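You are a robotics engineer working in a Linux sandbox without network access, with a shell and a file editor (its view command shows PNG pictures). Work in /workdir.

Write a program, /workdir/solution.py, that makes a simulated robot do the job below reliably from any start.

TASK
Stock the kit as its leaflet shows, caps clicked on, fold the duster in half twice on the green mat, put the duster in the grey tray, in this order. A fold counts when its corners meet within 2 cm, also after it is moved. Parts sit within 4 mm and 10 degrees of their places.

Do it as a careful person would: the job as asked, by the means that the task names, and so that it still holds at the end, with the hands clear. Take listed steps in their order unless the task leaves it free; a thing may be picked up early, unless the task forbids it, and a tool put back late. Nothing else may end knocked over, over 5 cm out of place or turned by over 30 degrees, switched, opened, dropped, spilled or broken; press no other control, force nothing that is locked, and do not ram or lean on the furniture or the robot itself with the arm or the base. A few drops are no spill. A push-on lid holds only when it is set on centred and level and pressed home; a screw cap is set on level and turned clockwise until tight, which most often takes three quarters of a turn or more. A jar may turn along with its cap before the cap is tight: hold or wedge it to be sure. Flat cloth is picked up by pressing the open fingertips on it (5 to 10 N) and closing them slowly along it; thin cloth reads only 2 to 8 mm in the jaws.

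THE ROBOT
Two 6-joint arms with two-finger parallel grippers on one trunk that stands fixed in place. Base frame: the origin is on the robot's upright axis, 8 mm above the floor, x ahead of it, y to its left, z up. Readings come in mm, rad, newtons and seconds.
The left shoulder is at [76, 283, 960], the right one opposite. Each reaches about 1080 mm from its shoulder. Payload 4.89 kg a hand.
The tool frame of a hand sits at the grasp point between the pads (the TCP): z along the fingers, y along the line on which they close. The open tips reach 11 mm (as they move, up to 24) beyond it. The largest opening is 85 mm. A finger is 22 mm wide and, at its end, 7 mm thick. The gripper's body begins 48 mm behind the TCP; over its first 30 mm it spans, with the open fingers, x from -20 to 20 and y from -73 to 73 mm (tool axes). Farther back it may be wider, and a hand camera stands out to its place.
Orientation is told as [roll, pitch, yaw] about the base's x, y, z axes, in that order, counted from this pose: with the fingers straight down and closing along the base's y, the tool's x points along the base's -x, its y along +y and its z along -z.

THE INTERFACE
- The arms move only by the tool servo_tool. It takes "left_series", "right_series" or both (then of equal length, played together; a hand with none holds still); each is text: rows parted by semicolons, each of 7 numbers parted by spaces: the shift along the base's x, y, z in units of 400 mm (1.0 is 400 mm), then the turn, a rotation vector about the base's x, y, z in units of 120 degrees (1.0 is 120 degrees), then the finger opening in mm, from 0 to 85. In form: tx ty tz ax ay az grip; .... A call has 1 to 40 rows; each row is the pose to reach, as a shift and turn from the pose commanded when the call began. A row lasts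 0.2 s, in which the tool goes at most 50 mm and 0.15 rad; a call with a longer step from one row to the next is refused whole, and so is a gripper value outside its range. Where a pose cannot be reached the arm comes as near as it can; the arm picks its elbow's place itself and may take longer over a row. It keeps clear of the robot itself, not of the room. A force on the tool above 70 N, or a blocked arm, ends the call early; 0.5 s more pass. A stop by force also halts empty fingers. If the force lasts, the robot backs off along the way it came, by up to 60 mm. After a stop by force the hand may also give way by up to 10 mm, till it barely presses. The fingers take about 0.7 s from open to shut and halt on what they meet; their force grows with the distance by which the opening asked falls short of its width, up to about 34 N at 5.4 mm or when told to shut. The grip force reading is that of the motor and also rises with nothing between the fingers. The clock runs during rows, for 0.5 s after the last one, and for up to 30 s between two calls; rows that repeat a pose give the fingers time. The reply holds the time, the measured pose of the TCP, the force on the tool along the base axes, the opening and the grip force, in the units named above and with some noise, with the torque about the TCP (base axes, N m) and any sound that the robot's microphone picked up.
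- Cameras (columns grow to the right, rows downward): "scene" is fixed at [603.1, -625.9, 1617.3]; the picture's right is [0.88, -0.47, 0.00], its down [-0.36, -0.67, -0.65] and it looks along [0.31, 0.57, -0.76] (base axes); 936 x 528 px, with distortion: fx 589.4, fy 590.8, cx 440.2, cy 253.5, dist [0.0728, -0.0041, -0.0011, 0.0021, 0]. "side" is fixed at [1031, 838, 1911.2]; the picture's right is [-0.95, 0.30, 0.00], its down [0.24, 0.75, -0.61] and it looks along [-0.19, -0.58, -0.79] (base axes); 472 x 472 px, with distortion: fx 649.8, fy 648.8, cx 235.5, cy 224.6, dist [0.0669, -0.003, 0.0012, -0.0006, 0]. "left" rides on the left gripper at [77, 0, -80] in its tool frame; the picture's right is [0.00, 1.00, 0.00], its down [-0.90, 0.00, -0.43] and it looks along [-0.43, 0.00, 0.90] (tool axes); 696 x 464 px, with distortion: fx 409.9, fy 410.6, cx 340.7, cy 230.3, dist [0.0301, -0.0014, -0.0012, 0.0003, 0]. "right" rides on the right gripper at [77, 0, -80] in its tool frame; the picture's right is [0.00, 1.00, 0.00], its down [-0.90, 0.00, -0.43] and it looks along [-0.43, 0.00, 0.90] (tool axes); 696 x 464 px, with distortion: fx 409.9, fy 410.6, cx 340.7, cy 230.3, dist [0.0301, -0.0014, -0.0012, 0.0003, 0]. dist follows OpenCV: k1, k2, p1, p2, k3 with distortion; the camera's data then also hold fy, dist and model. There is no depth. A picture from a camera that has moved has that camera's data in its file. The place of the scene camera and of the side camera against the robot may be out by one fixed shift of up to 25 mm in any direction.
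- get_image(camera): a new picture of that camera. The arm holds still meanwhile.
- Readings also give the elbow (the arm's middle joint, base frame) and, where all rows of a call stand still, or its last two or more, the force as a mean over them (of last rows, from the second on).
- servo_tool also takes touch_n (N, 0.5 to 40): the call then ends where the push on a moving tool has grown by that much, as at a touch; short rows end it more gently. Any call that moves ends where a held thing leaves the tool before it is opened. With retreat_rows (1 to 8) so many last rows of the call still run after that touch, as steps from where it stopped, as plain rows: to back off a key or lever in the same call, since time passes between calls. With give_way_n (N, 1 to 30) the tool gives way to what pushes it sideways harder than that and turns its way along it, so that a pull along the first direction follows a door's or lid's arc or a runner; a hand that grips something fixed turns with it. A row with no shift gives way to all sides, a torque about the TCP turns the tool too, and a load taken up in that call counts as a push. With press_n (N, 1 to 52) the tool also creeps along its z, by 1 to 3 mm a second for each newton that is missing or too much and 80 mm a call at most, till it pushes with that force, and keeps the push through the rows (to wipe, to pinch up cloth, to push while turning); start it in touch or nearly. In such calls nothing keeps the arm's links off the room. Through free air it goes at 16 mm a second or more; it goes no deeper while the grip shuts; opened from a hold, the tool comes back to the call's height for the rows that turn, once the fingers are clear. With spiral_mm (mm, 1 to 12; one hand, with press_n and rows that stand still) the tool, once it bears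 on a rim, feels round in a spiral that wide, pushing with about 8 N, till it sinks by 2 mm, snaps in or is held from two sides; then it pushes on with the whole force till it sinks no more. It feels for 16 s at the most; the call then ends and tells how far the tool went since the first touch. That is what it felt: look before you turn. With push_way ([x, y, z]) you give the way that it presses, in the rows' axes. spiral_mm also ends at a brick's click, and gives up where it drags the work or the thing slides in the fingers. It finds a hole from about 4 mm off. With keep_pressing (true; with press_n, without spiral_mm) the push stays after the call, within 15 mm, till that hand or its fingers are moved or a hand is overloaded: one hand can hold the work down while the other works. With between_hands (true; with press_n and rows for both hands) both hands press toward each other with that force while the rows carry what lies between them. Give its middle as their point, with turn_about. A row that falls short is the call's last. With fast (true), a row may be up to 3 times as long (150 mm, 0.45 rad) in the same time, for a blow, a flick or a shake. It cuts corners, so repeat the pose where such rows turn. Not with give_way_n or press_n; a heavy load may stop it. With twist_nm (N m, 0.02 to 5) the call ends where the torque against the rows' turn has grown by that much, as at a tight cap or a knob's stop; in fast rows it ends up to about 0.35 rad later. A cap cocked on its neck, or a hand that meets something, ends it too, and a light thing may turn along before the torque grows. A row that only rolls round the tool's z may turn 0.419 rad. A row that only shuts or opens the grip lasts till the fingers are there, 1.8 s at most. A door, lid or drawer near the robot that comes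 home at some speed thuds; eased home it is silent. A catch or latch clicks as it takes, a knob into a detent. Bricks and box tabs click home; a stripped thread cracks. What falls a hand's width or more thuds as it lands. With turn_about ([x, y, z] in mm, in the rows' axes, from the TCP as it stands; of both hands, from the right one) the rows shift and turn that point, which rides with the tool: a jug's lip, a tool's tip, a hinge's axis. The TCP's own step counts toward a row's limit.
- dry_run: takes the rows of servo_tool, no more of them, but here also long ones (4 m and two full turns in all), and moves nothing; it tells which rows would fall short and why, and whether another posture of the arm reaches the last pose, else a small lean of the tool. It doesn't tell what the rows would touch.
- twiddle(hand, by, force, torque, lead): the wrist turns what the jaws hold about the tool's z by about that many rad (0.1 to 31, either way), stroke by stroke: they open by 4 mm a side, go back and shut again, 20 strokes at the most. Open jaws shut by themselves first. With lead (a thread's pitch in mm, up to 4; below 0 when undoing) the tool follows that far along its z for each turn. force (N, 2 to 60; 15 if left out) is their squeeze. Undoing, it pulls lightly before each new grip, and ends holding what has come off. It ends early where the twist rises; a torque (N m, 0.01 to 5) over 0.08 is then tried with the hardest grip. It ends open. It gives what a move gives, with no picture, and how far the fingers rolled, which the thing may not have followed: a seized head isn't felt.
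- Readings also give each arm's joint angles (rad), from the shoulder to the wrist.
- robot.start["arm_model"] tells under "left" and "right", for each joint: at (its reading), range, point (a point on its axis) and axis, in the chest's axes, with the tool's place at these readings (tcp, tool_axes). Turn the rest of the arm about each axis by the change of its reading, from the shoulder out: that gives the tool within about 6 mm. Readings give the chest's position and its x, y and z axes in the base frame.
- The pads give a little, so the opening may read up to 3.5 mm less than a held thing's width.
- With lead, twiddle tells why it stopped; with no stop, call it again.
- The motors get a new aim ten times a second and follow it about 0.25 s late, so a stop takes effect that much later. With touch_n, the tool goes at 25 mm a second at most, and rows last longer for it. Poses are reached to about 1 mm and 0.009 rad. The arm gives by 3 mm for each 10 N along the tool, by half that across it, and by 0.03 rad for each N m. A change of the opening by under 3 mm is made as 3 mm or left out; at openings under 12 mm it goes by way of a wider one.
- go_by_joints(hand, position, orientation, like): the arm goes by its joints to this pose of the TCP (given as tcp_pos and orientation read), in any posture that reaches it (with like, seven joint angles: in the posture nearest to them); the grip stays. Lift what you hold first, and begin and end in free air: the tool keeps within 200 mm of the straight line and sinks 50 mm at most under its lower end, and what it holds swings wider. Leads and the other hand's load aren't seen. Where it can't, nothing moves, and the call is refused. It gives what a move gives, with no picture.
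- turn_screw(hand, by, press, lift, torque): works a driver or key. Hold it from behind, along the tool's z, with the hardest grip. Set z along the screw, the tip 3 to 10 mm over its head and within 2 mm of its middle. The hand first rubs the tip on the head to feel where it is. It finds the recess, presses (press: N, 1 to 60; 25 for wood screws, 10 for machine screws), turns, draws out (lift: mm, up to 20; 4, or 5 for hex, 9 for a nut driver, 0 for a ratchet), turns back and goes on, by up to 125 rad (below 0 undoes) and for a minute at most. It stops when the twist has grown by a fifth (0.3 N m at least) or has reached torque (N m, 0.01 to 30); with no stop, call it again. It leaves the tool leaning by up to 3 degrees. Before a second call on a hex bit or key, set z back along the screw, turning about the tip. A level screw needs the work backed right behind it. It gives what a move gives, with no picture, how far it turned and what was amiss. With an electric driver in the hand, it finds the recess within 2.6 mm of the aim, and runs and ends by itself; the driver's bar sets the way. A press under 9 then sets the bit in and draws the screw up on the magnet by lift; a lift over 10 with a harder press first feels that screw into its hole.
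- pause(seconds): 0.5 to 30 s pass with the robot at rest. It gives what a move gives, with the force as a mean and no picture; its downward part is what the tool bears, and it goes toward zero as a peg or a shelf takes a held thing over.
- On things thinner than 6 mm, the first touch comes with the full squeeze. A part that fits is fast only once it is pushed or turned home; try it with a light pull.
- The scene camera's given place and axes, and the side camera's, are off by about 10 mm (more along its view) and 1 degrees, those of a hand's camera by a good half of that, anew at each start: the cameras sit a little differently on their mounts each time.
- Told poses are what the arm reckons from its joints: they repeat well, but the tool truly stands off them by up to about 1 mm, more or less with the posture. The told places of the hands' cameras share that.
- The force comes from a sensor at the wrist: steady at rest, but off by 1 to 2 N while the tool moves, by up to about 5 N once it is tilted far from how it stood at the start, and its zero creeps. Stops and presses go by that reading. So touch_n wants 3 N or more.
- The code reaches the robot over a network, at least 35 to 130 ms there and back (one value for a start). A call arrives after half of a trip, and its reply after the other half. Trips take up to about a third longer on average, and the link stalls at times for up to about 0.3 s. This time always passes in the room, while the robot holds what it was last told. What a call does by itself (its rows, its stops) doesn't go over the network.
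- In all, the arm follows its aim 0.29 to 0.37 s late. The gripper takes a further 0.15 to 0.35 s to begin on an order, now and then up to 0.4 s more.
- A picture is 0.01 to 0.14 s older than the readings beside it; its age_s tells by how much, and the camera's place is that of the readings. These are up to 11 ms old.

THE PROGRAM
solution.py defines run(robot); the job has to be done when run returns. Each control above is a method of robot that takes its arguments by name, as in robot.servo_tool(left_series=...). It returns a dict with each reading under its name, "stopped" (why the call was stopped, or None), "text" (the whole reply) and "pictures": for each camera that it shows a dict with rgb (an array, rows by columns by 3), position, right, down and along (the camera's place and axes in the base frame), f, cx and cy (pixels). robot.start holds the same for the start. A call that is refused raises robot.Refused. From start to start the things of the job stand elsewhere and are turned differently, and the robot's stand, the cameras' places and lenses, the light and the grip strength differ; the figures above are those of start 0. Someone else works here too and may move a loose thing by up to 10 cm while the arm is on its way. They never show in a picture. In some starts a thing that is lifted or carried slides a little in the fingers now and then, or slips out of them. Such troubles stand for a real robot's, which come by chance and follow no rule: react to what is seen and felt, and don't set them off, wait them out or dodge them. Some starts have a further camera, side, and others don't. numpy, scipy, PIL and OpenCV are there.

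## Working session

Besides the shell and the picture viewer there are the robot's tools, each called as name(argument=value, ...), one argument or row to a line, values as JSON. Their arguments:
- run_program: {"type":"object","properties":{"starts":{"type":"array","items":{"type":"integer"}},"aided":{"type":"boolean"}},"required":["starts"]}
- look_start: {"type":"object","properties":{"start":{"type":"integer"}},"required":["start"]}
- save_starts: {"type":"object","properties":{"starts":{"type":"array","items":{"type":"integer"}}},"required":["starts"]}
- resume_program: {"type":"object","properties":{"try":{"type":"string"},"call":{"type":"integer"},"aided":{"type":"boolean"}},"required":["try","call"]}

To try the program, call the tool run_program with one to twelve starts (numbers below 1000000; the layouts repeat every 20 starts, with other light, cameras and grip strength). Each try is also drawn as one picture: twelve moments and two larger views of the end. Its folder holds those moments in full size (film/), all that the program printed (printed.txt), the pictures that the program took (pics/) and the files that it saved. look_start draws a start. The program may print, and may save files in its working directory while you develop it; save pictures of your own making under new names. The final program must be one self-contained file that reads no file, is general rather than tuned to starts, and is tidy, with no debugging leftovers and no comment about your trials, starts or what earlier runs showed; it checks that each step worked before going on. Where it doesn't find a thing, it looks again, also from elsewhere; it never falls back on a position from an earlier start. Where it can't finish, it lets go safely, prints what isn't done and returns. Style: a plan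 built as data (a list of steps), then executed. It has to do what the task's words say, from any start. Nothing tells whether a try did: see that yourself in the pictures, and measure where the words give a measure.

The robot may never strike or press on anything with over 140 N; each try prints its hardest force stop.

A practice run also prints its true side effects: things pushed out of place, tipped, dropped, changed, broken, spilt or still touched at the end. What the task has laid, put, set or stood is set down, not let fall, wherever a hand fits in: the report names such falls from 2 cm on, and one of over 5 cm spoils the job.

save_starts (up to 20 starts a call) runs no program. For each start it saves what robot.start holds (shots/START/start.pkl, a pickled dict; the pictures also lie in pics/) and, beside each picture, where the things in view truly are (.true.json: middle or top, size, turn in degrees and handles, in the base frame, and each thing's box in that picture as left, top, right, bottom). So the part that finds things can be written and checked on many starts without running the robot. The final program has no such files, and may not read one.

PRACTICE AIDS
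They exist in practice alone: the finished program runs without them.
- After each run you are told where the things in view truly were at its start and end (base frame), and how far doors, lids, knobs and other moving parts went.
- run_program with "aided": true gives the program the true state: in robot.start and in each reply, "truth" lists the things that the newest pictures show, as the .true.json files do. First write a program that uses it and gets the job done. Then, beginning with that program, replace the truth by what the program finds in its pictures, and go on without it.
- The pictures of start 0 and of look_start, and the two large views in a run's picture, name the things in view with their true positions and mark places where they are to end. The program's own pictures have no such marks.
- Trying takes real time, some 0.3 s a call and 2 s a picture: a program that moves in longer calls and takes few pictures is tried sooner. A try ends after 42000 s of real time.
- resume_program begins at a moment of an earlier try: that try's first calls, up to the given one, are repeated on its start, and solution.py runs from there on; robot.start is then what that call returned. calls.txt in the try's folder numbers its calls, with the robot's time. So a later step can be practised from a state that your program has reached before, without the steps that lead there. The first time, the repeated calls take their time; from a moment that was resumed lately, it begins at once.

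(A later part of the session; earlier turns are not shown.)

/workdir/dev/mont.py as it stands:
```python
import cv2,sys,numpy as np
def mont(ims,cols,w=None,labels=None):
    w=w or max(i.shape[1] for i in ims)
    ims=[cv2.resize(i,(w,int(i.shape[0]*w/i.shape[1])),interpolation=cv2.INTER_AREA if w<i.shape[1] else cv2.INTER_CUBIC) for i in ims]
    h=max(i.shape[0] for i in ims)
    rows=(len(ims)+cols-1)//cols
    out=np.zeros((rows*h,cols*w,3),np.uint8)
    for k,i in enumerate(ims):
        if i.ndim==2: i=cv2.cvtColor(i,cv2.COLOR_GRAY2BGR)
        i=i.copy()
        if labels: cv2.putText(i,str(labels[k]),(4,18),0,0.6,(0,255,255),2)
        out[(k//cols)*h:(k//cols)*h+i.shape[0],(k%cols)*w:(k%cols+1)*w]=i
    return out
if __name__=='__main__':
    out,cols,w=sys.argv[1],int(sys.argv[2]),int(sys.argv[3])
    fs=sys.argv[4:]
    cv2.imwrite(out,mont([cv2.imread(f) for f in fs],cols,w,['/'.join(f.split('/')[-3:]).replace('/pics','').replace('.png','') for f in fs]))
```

```bash
cd /workdir && cat runs/018_start13/log.txt
```

```text
left [845.15 100.39 724.95] -10.182892545479222 [-0.76 -0.86 -2.85 11.2   4.45 -0.04] [1.09 1.04 1.08] [846.0, 100.0, 730.0]
white bottle [0.57 0.77] [ 1.1  1.2 -1. ] tilt 0/0
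teal bottle [0.41 0.55] [ 0.   0.5 -1. ] tilt 0/0
swab tube [0.66 1.  ] [ 0.7  0.3 -1. ] tilt 0/0
red brush [0.71 0.86] [-2.   0.8 -1. ] tilt 0/0
yellow brush [0.71 0.92] [-1.2  0.5 -1. ] tilt 0/0
pen [0.68 0.88] [-1.2  0.9 -1. ] tilt 0/0
bottle cap [0.78 0.99] [ 0.4  0.4 -1. ] tilt 0/0
bottle cap [0.72 1.  ] [ 0.5  0.5 -1. ] tilt 0/0
bottle cap [0.67 0.93] [ 0.2  0.9 -1. ] tilt 0/0
pen cap [0.8 1. ] [ 0.6  0.3 -0.4] tilt 90/92 yaw -173.0/7
white bottle price 4.0 [ 0.08 -0.43  0.17] [ 0.   -0.44  0.  ] 0.1
  seen white bottle 0.62 [ 1.   -0.55  0.  ] [ 2.1  0.6 -1. ] tilt 0/0
  took t=58.9 p=[953.6, 413.0, 789.1] F=[0.9, -0.6, 1.1] w=30.4 gf=14.5 [] [ 2.1  1.6 -1. ] tilt 0/0
  over t=63.4 p=[1003.3, 166.0, 879.1] F=[0.4, 0.3, 0.2] w=30.4 gf=14.4 [] [ 2.1  0.6 -1. ] tilt 0/0
  off [ 0.07 -0.64 39.3 ] [ 8.12 -4.06  0.35]
  down [ 0.97 -0.34 31.1 ] t=69.0 p=[1004.7, 165.4, 826.2] F=[0.7, 0.1, 0.9] w=30.4 gf=14.4 ["stopped in row 1 (left hand): the force on the tool ..; the commanded pose now lies on the row's line, as far along as the tool got"] [ 2.6  1.2 -0.9] tilt 1/1
  spiral [-2.63  1.26  0.7 ] t=89.2 p=[1001.1, 167.0, 795.8] F=[-4.1, 1.6, 9.4] w=30.4 gf=14.6 ['the left tool went since the first touch: [-3.6, 1.8, -1.5]'] [ 3.   1.  -3.3] tilt 1/1
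  left [ 5.4 -1.6 -3. ] tilt 0/0 t=95.1 p=[977.5, 167.2, 844.3] F=[0.5, -0.5, 0.2] w=37.4 gf=0.1 []
teal bottle price 22.2 [ 0.15 -0.86  0.17] [ 0.44 -0.76  0.52] 0.2
  seen teal bottle 0.62 [ 2.48 -0.02  0.  ] [ 2.5  0.5 -1. ] tilt 0/0
  took t=105.2 p=[799.1, 365.6, 786.5] F=[0.6, 0.2, 1.6] w=31.1 gf=15.0 [] [ 2.5  0.5 -1. ] tilt 0/0
  over t=110.2 p=[992.2, 116.5, 876.1] F=[0.2, 0.5, 0.0] w=31.1 gf=15.0 [] [ 2.2  1.9 -1.5] tilt 0/0
  off [ 0.05 -0.02 39.1 ] [0.71 3.88 3.  ]
  down [ 0.05  0.28 33.4 ] t=113.6 p=[992.2, 116.1, 825.9] F=[-0.2, 0.8, 0.3] w=31.1 gf=15.2 ["stopped in row 1 (left hand): the force on the tool ..; the commanded pose now lies on the row's line, as far along as the tool got"] [ 2.2  1.4 -1.7] tilt 0/0
  spiral [-2.35  0.58  1.7 ] t=117.9 p=[989.8, 116.4, 794.2] F=[0.8, 1.4, 1.5] w=31.1 gf=15.1 ['the left tool went since the first touch: [-1.8, 0.5, -31.2]', 'stopped in row 6 (left hand): it sank and bears again, or is held from two sides; the commanded pose is now the measured one'] [ 1.9  2.1 -1.2] tilt 0/1
  left [ 4.3  1.1 -3. ] tilt 0/0 t=122.7 p=[950.6, 93.6, 831.9] F=[1.1, 1.0, 0.5] w=38.1 gf=0.1 []
```

```bash
cd /workdir && sed 's/stopped in row . (left hand): //; s/the commanded pose.*got//; s/the force on the tool ../TOUCH/' runs/018_start3/log.txt | cut -c1-230; python3 dev/mont.py v/a.png 4 480 $(ls runs/018_start3/pics/*_left.png | sed -n '12,15p;24,27p;36,39p;44,49p') $(ls runs/018_start13/pics/*_left.png | sed -n '12p;16p')
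```

```text
left [636.71  22.17 738.52] -11.58562712554592 [ 2.37  3.55  5.99 -5.49  0.77 -2.68] [1.18 1.13 1.14] [636.0, 22.0, 743.0]
white bottle [0.67 0.96] [ 0.8 -0.1 -0.5] tilt 0/0
teal bottle [0.42 0.72] [ 2.3  0.2 -0.5] tilt 0/0
swab tube [0.56 0.95] [ 2.4 -0.8 -0.5] tilt 0/0
red brush [0.7  0.85] [-0.5  0.3 -0.5] tilt 0/0
yellow brush [0.71 0.97] [-0.1  0.1 -0.5] tilt 0/0
pen [0.65 0.87] [-0.7  0.3 -0.5] tilt 0/0
bottle cap [0.79 1.  ] [ 2.1  0.4 -0.5] tilt 0/0
bottle cap [0.8  0.99] [ 1.1 -0.7 -0.5] tilt 0/0
bottle cap [0.73 0.78] [ 0.8 -0.5 -0.5] tilt 0/0
pen cap [0.61 1.  ] [ 0.7 -0.8  0.1] tilt 90/88 yaw 5.0/6
white bottle price 0.4 [-0.  0. -0.] [ 0.    0.   -1.05] 0.1
  seen white bottle 0.78 [-0.16  0.25  0.  ] [ 0.6  0.1 -0.5] tilt 0/0
  took t=58.6 p=[672.9, 282.3, 800.3] F=[0.4, -0.1, 0.1] w=31.2 gf=24.4 [] [ 0.6  0.1 -0.5] tilt 0/0
  over t=63.9 p=[802.3, 84.2, 890.5] F=[0.3, -0.4, -0.7] w=31.2 gf=24.6 [] [ 1.1 -0.6 -0.3] tilt 0/0
  off [ 0.38 -0.08 39.7 ] [-5.58 -4.34  2.21]
  down [ 0.18 -0.48  1.9 ] t=70.1 p=[803.0, 83.5, 808.2] F=[0.4, -0.1, 0.4] w=31.2 gf=23.7 ["TOUCH; "] [ 0.8 -0.4 -0.6] tilt 0/0
  left [ 0.5  0.1 -2.5] tilt 0/0 t=74.8 p=[802.3, 83.7, 868.1] F=[0.4, -0.6, -0.2] w=38.0 gf=0.0 []
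teal bottle price 0.6 [-0. -0.  0.] [ 0.   0.  -1.4] 0.1
  seen teal bottle 0.5 [-0.27  0.33  0.  ] [ 2.   0.5 -0.5] tilt 0/0
  took t=86.4 p=[852.1, 323.3, 799.6] F=[0.3, -0.4, 0.0] w=30.8 gf=22.3 [] [ 2.   0.5 -0.5] tilt 0/0
  over t=91.1 p=[792.8, 38.8, 889.8] F=[0.0, -0.4, -0.5] w=30.4 gf=21.1 [] [ 1.1 -2.  -0.3] tilt 0/0
  off [ 0.14 -0.05 39.2 ] [ 0.35 -1.97  2.26]
  down [ 0.44 -0.65  2.  ] t=96.5 p=[793.5, 38.3, 807.6] F=[0.6, -0.4, 1.0] w=30.4 gf=21.0 ["TOUCH; "] [ 0.8 -1.6 -0.5] tilt 0/0
  left [ 0.3 -0.9 -2.5] tilt 0/0 t=101.1 p=[792.6, 38.5, 868.0] F=[0.0, 0.1, -0.1] w=38.4 gf=0.0 []
swab tube price 1.3 [-0.08  0.04  1.05] [ 0.09 -0.02 -1.75] 0.2
  seen swab tube 0.55 [-1.95  2.12  0.  ] [ 0.4  1.3 -0.5] tilt 0/0
  took t=114.8 p=[836.4, 205.7, 802.0] F=[0.1, 0.0, 0.3] w=23.2 gf=25.8 [] [ 0.4  1.3 -0.5] tilt 0/0
  over t=121.6 p=[783.8, -2.5, 891.9] F=[-0.3, 0.1, 0.3] w=23.2 gf=25.8 [] [ 0.4 -0.8 -0.6] tilt 1/0
  off [-0.26  0.28 39.3 ] [ 0.77 -7.21  2.93]
  down [-0.06  0.08  2.1 ] t=127.7 p=[784.0, -2.7, 810.1] F=[0.2, -0.1, 1.0] w=23.2 gf=26.2 ["TOUCH; "] [ 1.  -1.  -0.4] tilt 0/0
  left [ 0.9 -1.1 -2.5] tilt 0/0 t=132.4 p=[783.1, -7.4, 869.8] F=[-0.2, 0.4, 0.0] w=30.0 gf=0.1 []
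bottle cap price 0.4 [ 0. -0. -0.] [ 0.    0.   -1.05] 0.1
  seen bottle cap 0.98 [-0.25 -0.07  0.  ] [ 1.8  0.3 -0.5] tilt 0/0
  took t=144.4 p=[719.6, 327.2, 764.6] F=[-0.2, -0.5, 0.6] w=21.7 gf=30.6 [] [ 1.8  0.3 -0.5] tilt 0/0
  over t=148.5 p=[802.1, 84.2, 900.5] F=[-0.4, 0.2, 0.1] w=21.7 gf=30.6 [] [ 1.3 -0.8 -0.6] tilt 0/0
  off [ 0.2   0.35 20.8 ] [-4.97  0.58  2.2 ]
  down [ 0.7  -0.15  7.5 ] t=153.8 p=[803.0, 84.1, 842.1] F=[0.5, -0.3, 2.0] w=21.7 gf=30.7 ["TOUCH; "] [ 1.2 -0.1 -1. ] tilt 1/0
  press [ 1.   -0.45  7.  ] t=155.7 p=[803.3, 83.8, 841.6] F=[-0.2, 0.2, 14.2] w=21.7 gf=30.4 [] [ 1.6 -0.4 -0.5] tilt 1/0
  press [ 1.7  -1.05  1.  ] t=157.5 p=[804.0, 83.2, 835.6] F=[-2.8, 0.8, 27.2] w=21.3 gf=22.4 ['heard: snap'] [ 1.4 -1.  -5.5] tilt 0/1
  press [ 1.7  -1.15 -0.2 ] t=159.4 p=[804.0, 83.1, 834.4] F=[-4.9, 2.2, 45.2] w=21.3 gf=22.9 [] [ 1.5 -0.1 -6.7] tilt 0/1
  left [-0.5  0.1 -6.5] tilt 0/0 t=164.9 p=[802.2, 84.0, 869.8] F=[0.7, 0.0, 0.3] w=28.5 gf=0.0 []
bottle cap price 0.5 [-0. -0.  0.] [ 0.    0.   -1.22] 0.1
  seen bottle cap 0.92 [-0.21  1.42  0.  ] [ 0.9  0.7 -0.5] tilt 0/0
  took t=176.9 p=[704.8, 203.6, 764.3] F=[0.8, 0.0, -0.1] w=21.7 gf=29.4 [] [ 0.9  0.7 -0.5] tilt 0/0
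  over t=181.3 p=[792.8, 40.1, 900.1] F=[-0.6, 0.2, -0.3] w=21.7 gf=29.8 [] [ 0.3 -1.  -0.7] tilt 0/0
  off [ 0.43  0.41 21.7 ] [-0.26 -2.22  1.73]
  down [0.03 0.01 7.2 ] t=186.4 p=[792.8, 40.1, 841.5] F=[-0.2, 0.3, 1.8] w=21.7 gf=30.4 ["TOUCH; "] [ 0.4 -0.9 -1.3] tilt 0/0
  press [ 0.83 -0.09  6.  ] t=188.2 p=[793.6, 40.0, 840.3] F=[-3.3, 1.2, 15.2] w=21.7 gf=30.3 ['heard: snap'] [ 1.2 -1.  -0.5] tilt 0/0
  press [ 1.03 -0.29  0.8 ] t=190.7 p=[793.8, 39.8, 835.1] F=[-4.2, 0.5, 29.7] w=21.7 gf=24.7 [] [ 0.5 -1.4 -5.7] tilt 0/1
  press [ 1.63 -0.49  0.  ] t=192.6 p=[794.4, 39.6, 834.3] F=[-7.2, 0.7, 46.0] w=21.7 gf=24.1 [] [ 1.2 -0.6 -6.5] tilt 1/1
  left [-0.7  0.1 -6.5] tilt 0/0 t=198.0 p=[793.1, 41.0, 869.3] F=[-0.1, -0.1, -0.3] w=27.7 gf=0.0 []
bottle cap price 0.5 [-0.   -0.   -0.17] [ 0.   0.  -1.4] 0.1
  seen bottle cap 0.99 [0.23 0.33 0.  ] [ 1.  -0.1 -0.5] tilt 0/0
  took t=211.2 p=[531.9, 244.6, 764.3] F=[0.2, 0.3, 0.8] w=21.7 gf=23.1 [] [ 0.   0.9 -0.5] tilt 0/0
  over t=215.8 p=[783.8, -2.5, 900.4] F=[0.1, 0.3, 0.3] w=21.7 gf=23.4 [] [ 0.8  0.4 -0.4] tilt 0/0
  off [-0.62  0.18 21.4 ] [-4.06 -5.79  0.75]
  down [0.48 0.68 7.1 ] t=221.1 p=[785.4, -2.3, 841.4] F=[0.6, 0.4, 1.2] w=21.7 gf=23.1 ["TOUCH; "] [ 0.4  0.5 -1.4] tilt 0/0
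  press [1.28 0.38 6.5 ] t=223.0 p=[786.2, -2.6, 840.8] F=[-0.6, 0.6, 14.1] w=21.7 gf=22.9 [] [ 0.3  0.2 -1. ] tilt 0/1
  press [ 1.48 -0.32 -1.  ] t=224.8 p=[786.4, -3.3, 833.3] F=[-2.3, 1.3, 24.9] w=21.3 gf=21.3 ['heard: snap'] [ 0.6 -0.5 -7.5] tilt 1/1
  press [ 1.58 -0.72 -2.9 ] t=226.8 p=[786.5, -3.7, 831.4] F=[-4.3, 1.6, 44.0] w=21.7 gf=23.1 [] [ 0.7  0.1 -9.4] tilt 1/1
  left [-1.1 -0.1 -6.5] tilt 0/0 t=232.2 p=[785.5, -1.9, 865.8] F=[0.4, -0.2, -0.4] w=28.5 gf=0.1 []
red brush price 1.6 [ 0.    0.   -0.17] [ 0.   -0.   -1.57] 0.1
  seen red brush 0.89 [-0.47  0.62 -0.  ] [-1.   0.9 -0.5] tilt 0/0
  took t=244.2 p=[766.4, 160.0, 819.4] F=[0.1, 0.0, 2.6] w=14.1 gf=26.6 [] [-1.   0.9 -0.5] tilt 0/0
  over t=248.8 p=[778.0, -35.2, 902.7] F=[0.2, -0.2, 1.2] w=13.7 gf=25.8 [] [-0.2  1.9 -1.2] tilt 1/1
  off [ 0.09 -0.29 38.9 ] [-0.02 -9.   -0.82]
  down [-0.01  0.21 32.3 ] t=253.8 p=[778.2, -35.5, 851.7] F=[0.3, 1.1, 1.0] w=13.7 gf=26.3 ["TOUCH; "] [ 0.2  1.8 -1.2] tilt 0/1
  spiral [-2.41  4.41  1.3 ] t=273.3 p=[775.8, -31.3, 820.7] F=[-1.6, 1.7, 8.2] w=13.7 gf=26.1 ['the left tool went since the first touch: [-2.4, 4.1, -0.6]'] [-0.1  1.8 -1.2] tilt 1/1
  left [ 2.  -2.4 -2.5] tilt 0/0 t=278.2 p=[776.4, -31.8, 876.7] F=[0.4, 0.1, -0.1] w=20.5 gf=0.0 []
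yellow brush price 2.0 [ 0.    0.   -0.17] [ 0.   -0.   -1.75] 0.2
  seen yellow brush 0.91 [-1.03  0.74 -0.  ] [-1.2  0.8 -0.5] tilt 0/0
  took t=291.1 p=[824.4, 148.8, 818.9] F=[-0.2, 0.1, 0.0] w=14.1 gf=24.2 [] [-1.2  0.8 -0.5] tilt 0/0
  over t=296.7 p=[771.9, -66.3, 902.7] F=[0.7, -0.1, 0.3] w=13.7 gf=23.6 [] [0.9 2.3 0.3] tilt 0/0
  off [-0.25  1.   38.7 ] [ 0.17  0.99 -5.21]
  down [-0.65  1.1  35.1 ] t=301.6 p=[770.9, -65.2, 854.0] F=[0.3, 0.3, 1.2] w=13.7 gf=23.6 ["TOUCH; "] [0.9 2.4 0.6] tilt 0/0
  spiral [-1.25  4.1   2.9 ] t=308.4 p=[770.3, -62.2, 821.8] F=[0.0, 0.2, 1.3] w=13.7 gf=23.8 ['the left tool went since the first touch: [-0.8, 3.1, -32.3]', 'it sank and bears again, or is held from two sides; the commanded pose
  left [ 1.6 -2.7 -2.5] tilt 0/0 t=312.9 p=[770.1, -62.2, 881.9] F=[0.6, 0.4, 0.1] w=19.8 gf=0.1 []
pen price 2.0 [-0.02 -0.09 -0.17] [ 0.08 -0.03  1.22] 0.1
  seen pen 0.78 [ 0.07  0.15 -0.  ] [-0.6  0.4 -0.5] tilt 0/0
  took t=326.0 p=[883.3, 137.1, 819.6] F=[0.0, 0.4, 0.3] w=17.9 gf=27.8 [] [-0.6  1.4 -0.5] tilt 1/0
  over t=331.3 p=[764.2, -102.8, 903.5] F=[0.2, 0.5, 0.5] w=17.9 gf=27.5 [] [-0.1 -0.7 -0.6] tilt 1/0
  off [ 0.68 -0.38 38.5 ] [-9.82 -0.67 -2.58]
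  down [ 0.48 -0.08 34.  ] t=336.1 p=[765.0, -103.2, 853.6] F=[0.1, 0.1, 1.0] w=17.9 gf=27.3 ["TOUCH; "] [-0.1 -0.3 -0.5] tilt 0/1
  spiral [-4.02 -0.08  2.2 ] t=346.3 p=[760.5, -103.2, 821.8] F=[-0.1, 1.0, 1.8] w=17.9 gf=24.0 ['the left tool went since the first touch: [-4.4, 0.5, -32.0]', 'it sank and bears again, or is held from two sides; the commanded po
  left [ 2.4 -3.  -2.5] tilt 0/0 t=350.9 p=[758.8, -107.5, 881.0] F=[-0.5, 0.4, 0.4] w=23.6 gf=0.1 []
```

View /workdir/v/a.png

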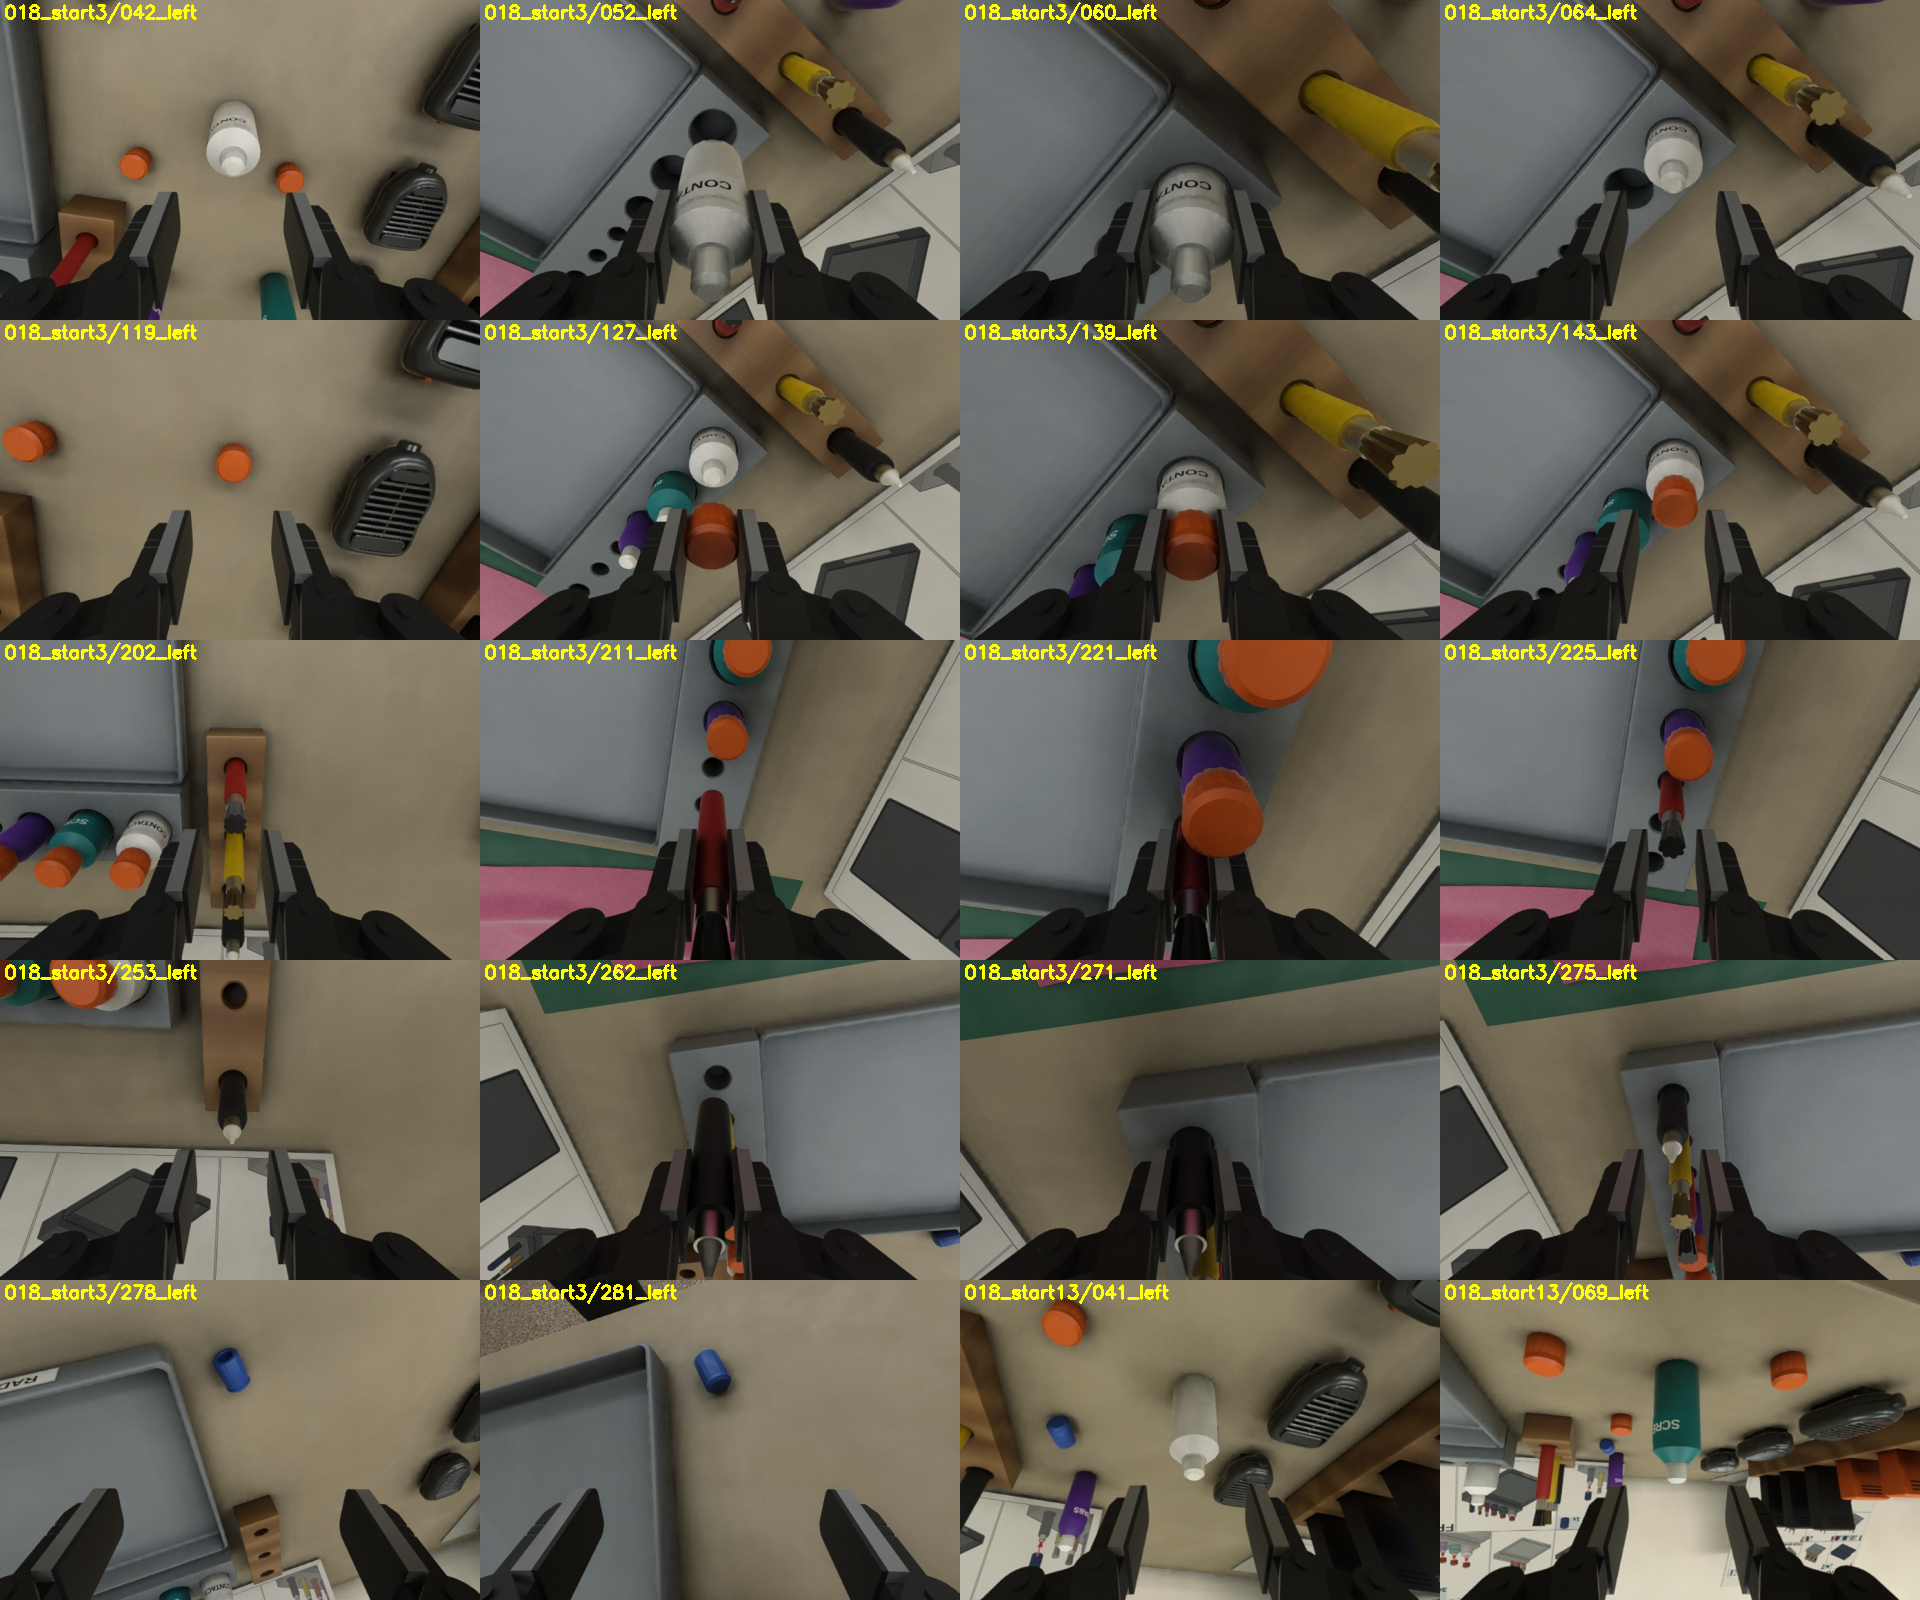

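```bash
cd /workdir && ls src dev && wc -l src/*.py && cat src/00_head.py src/10_arm.py
```

```text
dev:
b.sh
crop.py
e1.py
e2.py
e3.py
e4.py
ed.py
geo.py
last.sh
lib0.py
mont.py
s1.py
s2.py
s3.py
t1.py
t2.py
t3.py
t4.py
t5.py
t6.py
t7.py
t8.py
t9.py
tail_common.py
truth.py

src:
00_head.py
10_arm.py
20_vision.py
30_kit.py
40_parts.py
50_plan.py
60_bench.py
   94 src/00_head.py
  162 src/10_arm.py
  131 src/20_vision.py
  102 src/30_kit.py
  141 src/40_parts.py
  188 src/50_plan.py
   65 src/60_bench.py
  883 total
"""Stocks the cleaning kit, folds the duster twice on the mat and lays it in the tray.

Lengths are in mm, angles in rad and forces in N. The kit's frame has its origin on the table
under the middle of the tray, x toward the row of sockets, y along that row and z up.
"""
from dataclasses import dataclass
from itertools import permutations, product

import cv2
import numpy as np
from scipy.optimize import least_squares
from scipy.spatial.transform import Rotation


class Setback(Exception):
    """A step did not turn out as meant."""


# ---------------------------------------------------------------------------------- geometry

X, Y, Z = np.eye(3)
LEVEL = X + Y
DOWN = np.diag([-1.0, 1.0, -1.0])
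norm = np.linalg.norm


def unit(vector):
    return vector / np.maximum(norm(vector, axis=-1, keepdims=True), 1e-9)


def turn(rotation_vector):
    return Rotation.from_rotvec(rotation_vector).as_matrix()


def turn_between(start, end):
    return Rotation.from_matrix(end @ start.T).as_rotvec()


def swing(start, end):
    """The shortest rotation vector that takes one direction to another."""
    axis = np.cross(start, end)
    return unit(axis) * np.arctan2(norm(axis), start @ end)


def bearing(vector):
    return np.arctan2(vector[..., 1], vector[..., 0])


def toward(angle):
    return np.stack([np.cos(angle), np.sin(angle), np.zeros_like(angle)], -1)


def lattice(*ranges):
    return np.stack(np.meshgrid(*ranges, indexing="ij"), -1).reshape(-1, len(ranges)).astype(float)


def lathe(profile, sides=32):
    """Points on a body of revolution about z, from (height, radius) pairs."""
    ring = toward(np.linspace(0, 2 * np.pi, sides, endpoint=False))
    return np.vstack([ring * radius + Z * height for height, radius in profile])


@dataclass(frozen=True, eq=False)
class Pose:
    """A place p and axes R; calling it carries points from its frame into the outer one."""
    p: np.ndarray
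    R: np.ndarray

    def __call__(self, points):
        return np.asarray(points, float) @ self.R.T + self.p

    def __matmul__(self, other):
        return Pose(self(other.p), self.R @ other.R)

    def __add__(self, shift):
        return Pose(self.p + shift, self.R)

    @property
    def inverse(self):
        return Pose(-self.p @ self.R, self.R.T)

    @property
    def axis(self):
        return self.R[..., 2]

    def turned(self, rotation_vector, pivot):
        rotation = turn(rotation_vector)
        return Pose(pivot + rotation @ (self.p - pivot), rotation @ self.R)

    def nudged(self, change):
        """Shifted (mm) and turned (mrad) in its own axes."""
        return self @ Pose(change[:3], turn(change[3:] / 1000))


# -------------------------------------------------------------------------------------- arms

HANDS = ("left", "right")
SIDE = {"left": 1, "right": -1}
SHOULDER = {hand: np.array([60.0, 420.0 * SIDE[hand], 960.0]) for hand in HANDS}
MAX_STRETCH = 795
MAX_ROLL = 2.8
OPEN = 85


def tip_reach(opening):
    """How far the fingertips stand beyond the TCP."""
    return 24.5 - 57.15 * (1 - np.sqrt(1 - (opening / 114.3 - 0.1) ** 2))


def wrist(hand, pose):
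    """The three wrist joints, the arm's stretch and the last joint's roll at tool poses."""
    last = pose.p - 242 * pose.axis
    offset = (last - SHOULDER[hand]) * LEVEL
    heading = bearing(offset) + SIDE[hand] * np.arcsin(127 / np.maximum(norm(offset, axis=-1), 127))
    across = toward(heading + np.pi / 2)
    back = unit(np.cross(across, pose.axis))
    middle = last + 100 * back
    first = middle + SIDE[hand] * 127 * across
    roll = np.arctan2(np.sum(pose.R[..., 1] * back, -1), np.sum(pose.R[..., 0] * back, -1))
    return np.stack([first, middle, last], -2), norm(first - SHOULDER[hand], axis=-1), roll


def within_reach(hand, pose, pivot):
    """The pose, leant outward about the pivot as little as the arm's length calls for."""
    hinge = unit(np.cross(pivot - SHOULDER[hand], Z))
    for lean in np.arange(0, 1.0, 0.01):
        leant = pose.turned(hinge * lean, pivot)
        if wrist(hand, leant)[1] < MAX_STRETCH:
            return leant
    raise Setback(f"the {hand} arm does not reach")


def attitude(hand, pose):
    """The tool's lean and yaw, the yaw counted so that the last joint stays in its range."""
    lean = swing(-Z, pose.axis)
    yaw = bearing(turn(-lean) @ -pose.R[:, 0])
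    rough = bearing(pose.p - SHOULDER[hand]) + wrist(hand, pose)[2]
    return lean + Z * (yaw + 2 * np.pi * np.round((rough - yaw) / (2 * np.pi)))


def trace(paths, step):
    """Fills in each hand's list of poses with steps short enough for a row, the hands in time."""
    knots = np.array([[[pose.p, attitude(hand, pose)] for pose in path]
                      for hand, path in paths.items()]).swapaxes(0, 1)
    track = [knots[0]]
    for here, there in zip(knots, knots[1:]):
        count = 1 + int((norm(there - here, axis=-1) / [step, 0.14]).max())
        track += list(np.linspace(here, there, count + 1)[1:])
    return {hand: [Pose(p, turn(angles * LEVEL) @ turn(angles * Z) @ DOWN) for p, angles in own]
            for hand, own in zip(paths, np.swapaxes(track, 0, 1))}


def drawn_in(hand, pose):
    """The pose, shifted toward the shoulder as far as the arm's length calls for."""
    while wrist(hand, pose)[1] > MAX_STRETCH + 10:
        pose += 3 * unit((SHOULDER[hand] - pose.p) * LEVEL)
    return pose


def finger_boxes(opening):
    """The fingers and their links as boxes, each a range of the tool's x, y and z."""
    tip = tip_reach(opening)
    return [((-wide, wide), (side * opening / 2, side * min(opening / 2 + thick, 73)),
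             (tip - back, tip - front))
            for wide, thick, front, back in ((11, 7.5, 0, 6), (11, 13.5, 6, 40), (15, 32, 40, 55),
                                             (18, 45, 55, 70), (20, 73, 70, 120))
            for side in (-1, 1)]


class Rig:
    """The robot, moved by absolute poses, with its newest readings."""

    def __init__(self, robot):
        self.robot = robot
        self.reply = robot.start
        self.opening = dict.fromkeys(HANDS, OPEN)
        self.trim = {hand: np.zeros(6) for hand in HANDS}
        self.gain = {hand: np.ones(3) for hand in HANDS}
        self.mount = {hand: self.pose(hand).inverse @ Shot(robot.start["pictures"][hand]).pose
                      for hand in HANDS}

    def pose(self, hand):
        axes = Rotation.from_euler("xyz", self.reply[f"{hand}_orientation"]).as_matrix() @ DOWN
        return Pose(np.array(self.reply[f"{hand}_tcp_pos"], float), axes)

    def width(self, hand):
        return self.reply[f"{hand}_gripper_width"]

    def look(self, hand):
        self.pause(0.5)
        picture = self.robot.get_image(camera=hand)["pictures"][hand]
        shot = Shot(picture, self.trim[hand], self.gain[hand])
        for box in finger_boxes(self.width(hand))[:6]:
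            shot.hidden |= shot.cover(self.pose(hand)(lattice(*box)))
        return shot

    def pause(self, seconds):
        self.reply = self.robot.pause(seconds=seconds)

    def send(self, rows, **options):
        """Plays rows of (shift, turn, opening) for each hand; tells whether they were stopped."""
        series = {}
        for hand, steps in rows.items():
            numbers = [[*shift / 400, *spin / np.radians(120), gap] for shift, spin, gap in steps]
            series[f"{hand}_series"] = ";".join(" ".join(f"{n:.6f}" for n in row) for row in numbers)
            self.opening[hand] = steps[-1][2]
        self.reply = self.robot.servo_tool(**series, **options)
        return bool(self.reply["stopped"])

    def follow(self, paths, step=45, **options):
        """Takes the hands through their lists of poses; tells whether they were stopped."""
        tracks = trace({hand: [self.pose(hand), *path] for hand, path in paths.items()}, step)
        for first in range(0, min(map(len, tracks.values())) - 1, 40):
            rows = {hand: [(pose.p - track[first].p, turn_between(track[first].R, pose.R),
                            self.opening[hand]) for pose in track[first + 1:first + 41]]
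                    for hand, track in tracks.items()}
            if self.send(rows, **options):
                return True
        return False

    def go(self, hand, *path, step=45):
        """Moves one hand through free air."""
        if self.follow({hand: path}, step) or norm(self.pose(hand).p - path[-1].p) > 25:
            raise Setback(f"the {hand} hand was held up: {self.reply['stopped']}")

    def settle(self, hand, pose):
        """Takes up what little the hand is off a pose."""
        for _ in range(3):
            now = self.pose(hand)
            if norm(now.p - pose.p) < 0.4 and norm(turn_between(now.R, pose.R)) < 0.005:
                return
            self.go(hand, pose)
        if norm(self.pose(hand).p - pose.p) > 2:
            raise Setback(f"the {hand} hand falls short")

    def shift(self, hand, shift, step=45, **options):
        return self.follow({hand: [self.pose(hand) + shift]}, step, **options)

    def grip(self, hand, opening, rows=1, **options):
        return self.send({hand: [(0 * Z, 0 * Z, opening)] * rows}, **options)

    def park(self, hand):
        """Lifts the hand and draws it back to its own side."""
        now = self.pose(hand)
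        rest = SHOULDER[hand] + [400, 130 * SIDE[hand], 100]
        risen = Pose(now.p * LEVEL + Z * max(now.p[2], rest[2] - 80), now.R)
        self.go(hand, drawn_in(hand, risen), Pose(rest, DOWN))

    def view_pose(self, hand, target, distance, tilt, side=0.0, roll=0.0):
        """The tool pose from which the camera has the target in the part clear of the fingers."""
        sight = turn(Z * (bearing(target - SHOULDER[hand]) + side)) @ turn(-Y * tilt)
        axes = sight @ np.column_stack([Y, X, -Z]) @ turn(Z * roll) @ turn(-X * 0.2)
        camera = Pose(target + distance * sight[:, 2], axes)
        return within_reach(hand, camera @ self.mount[hand].inverse, target)
```

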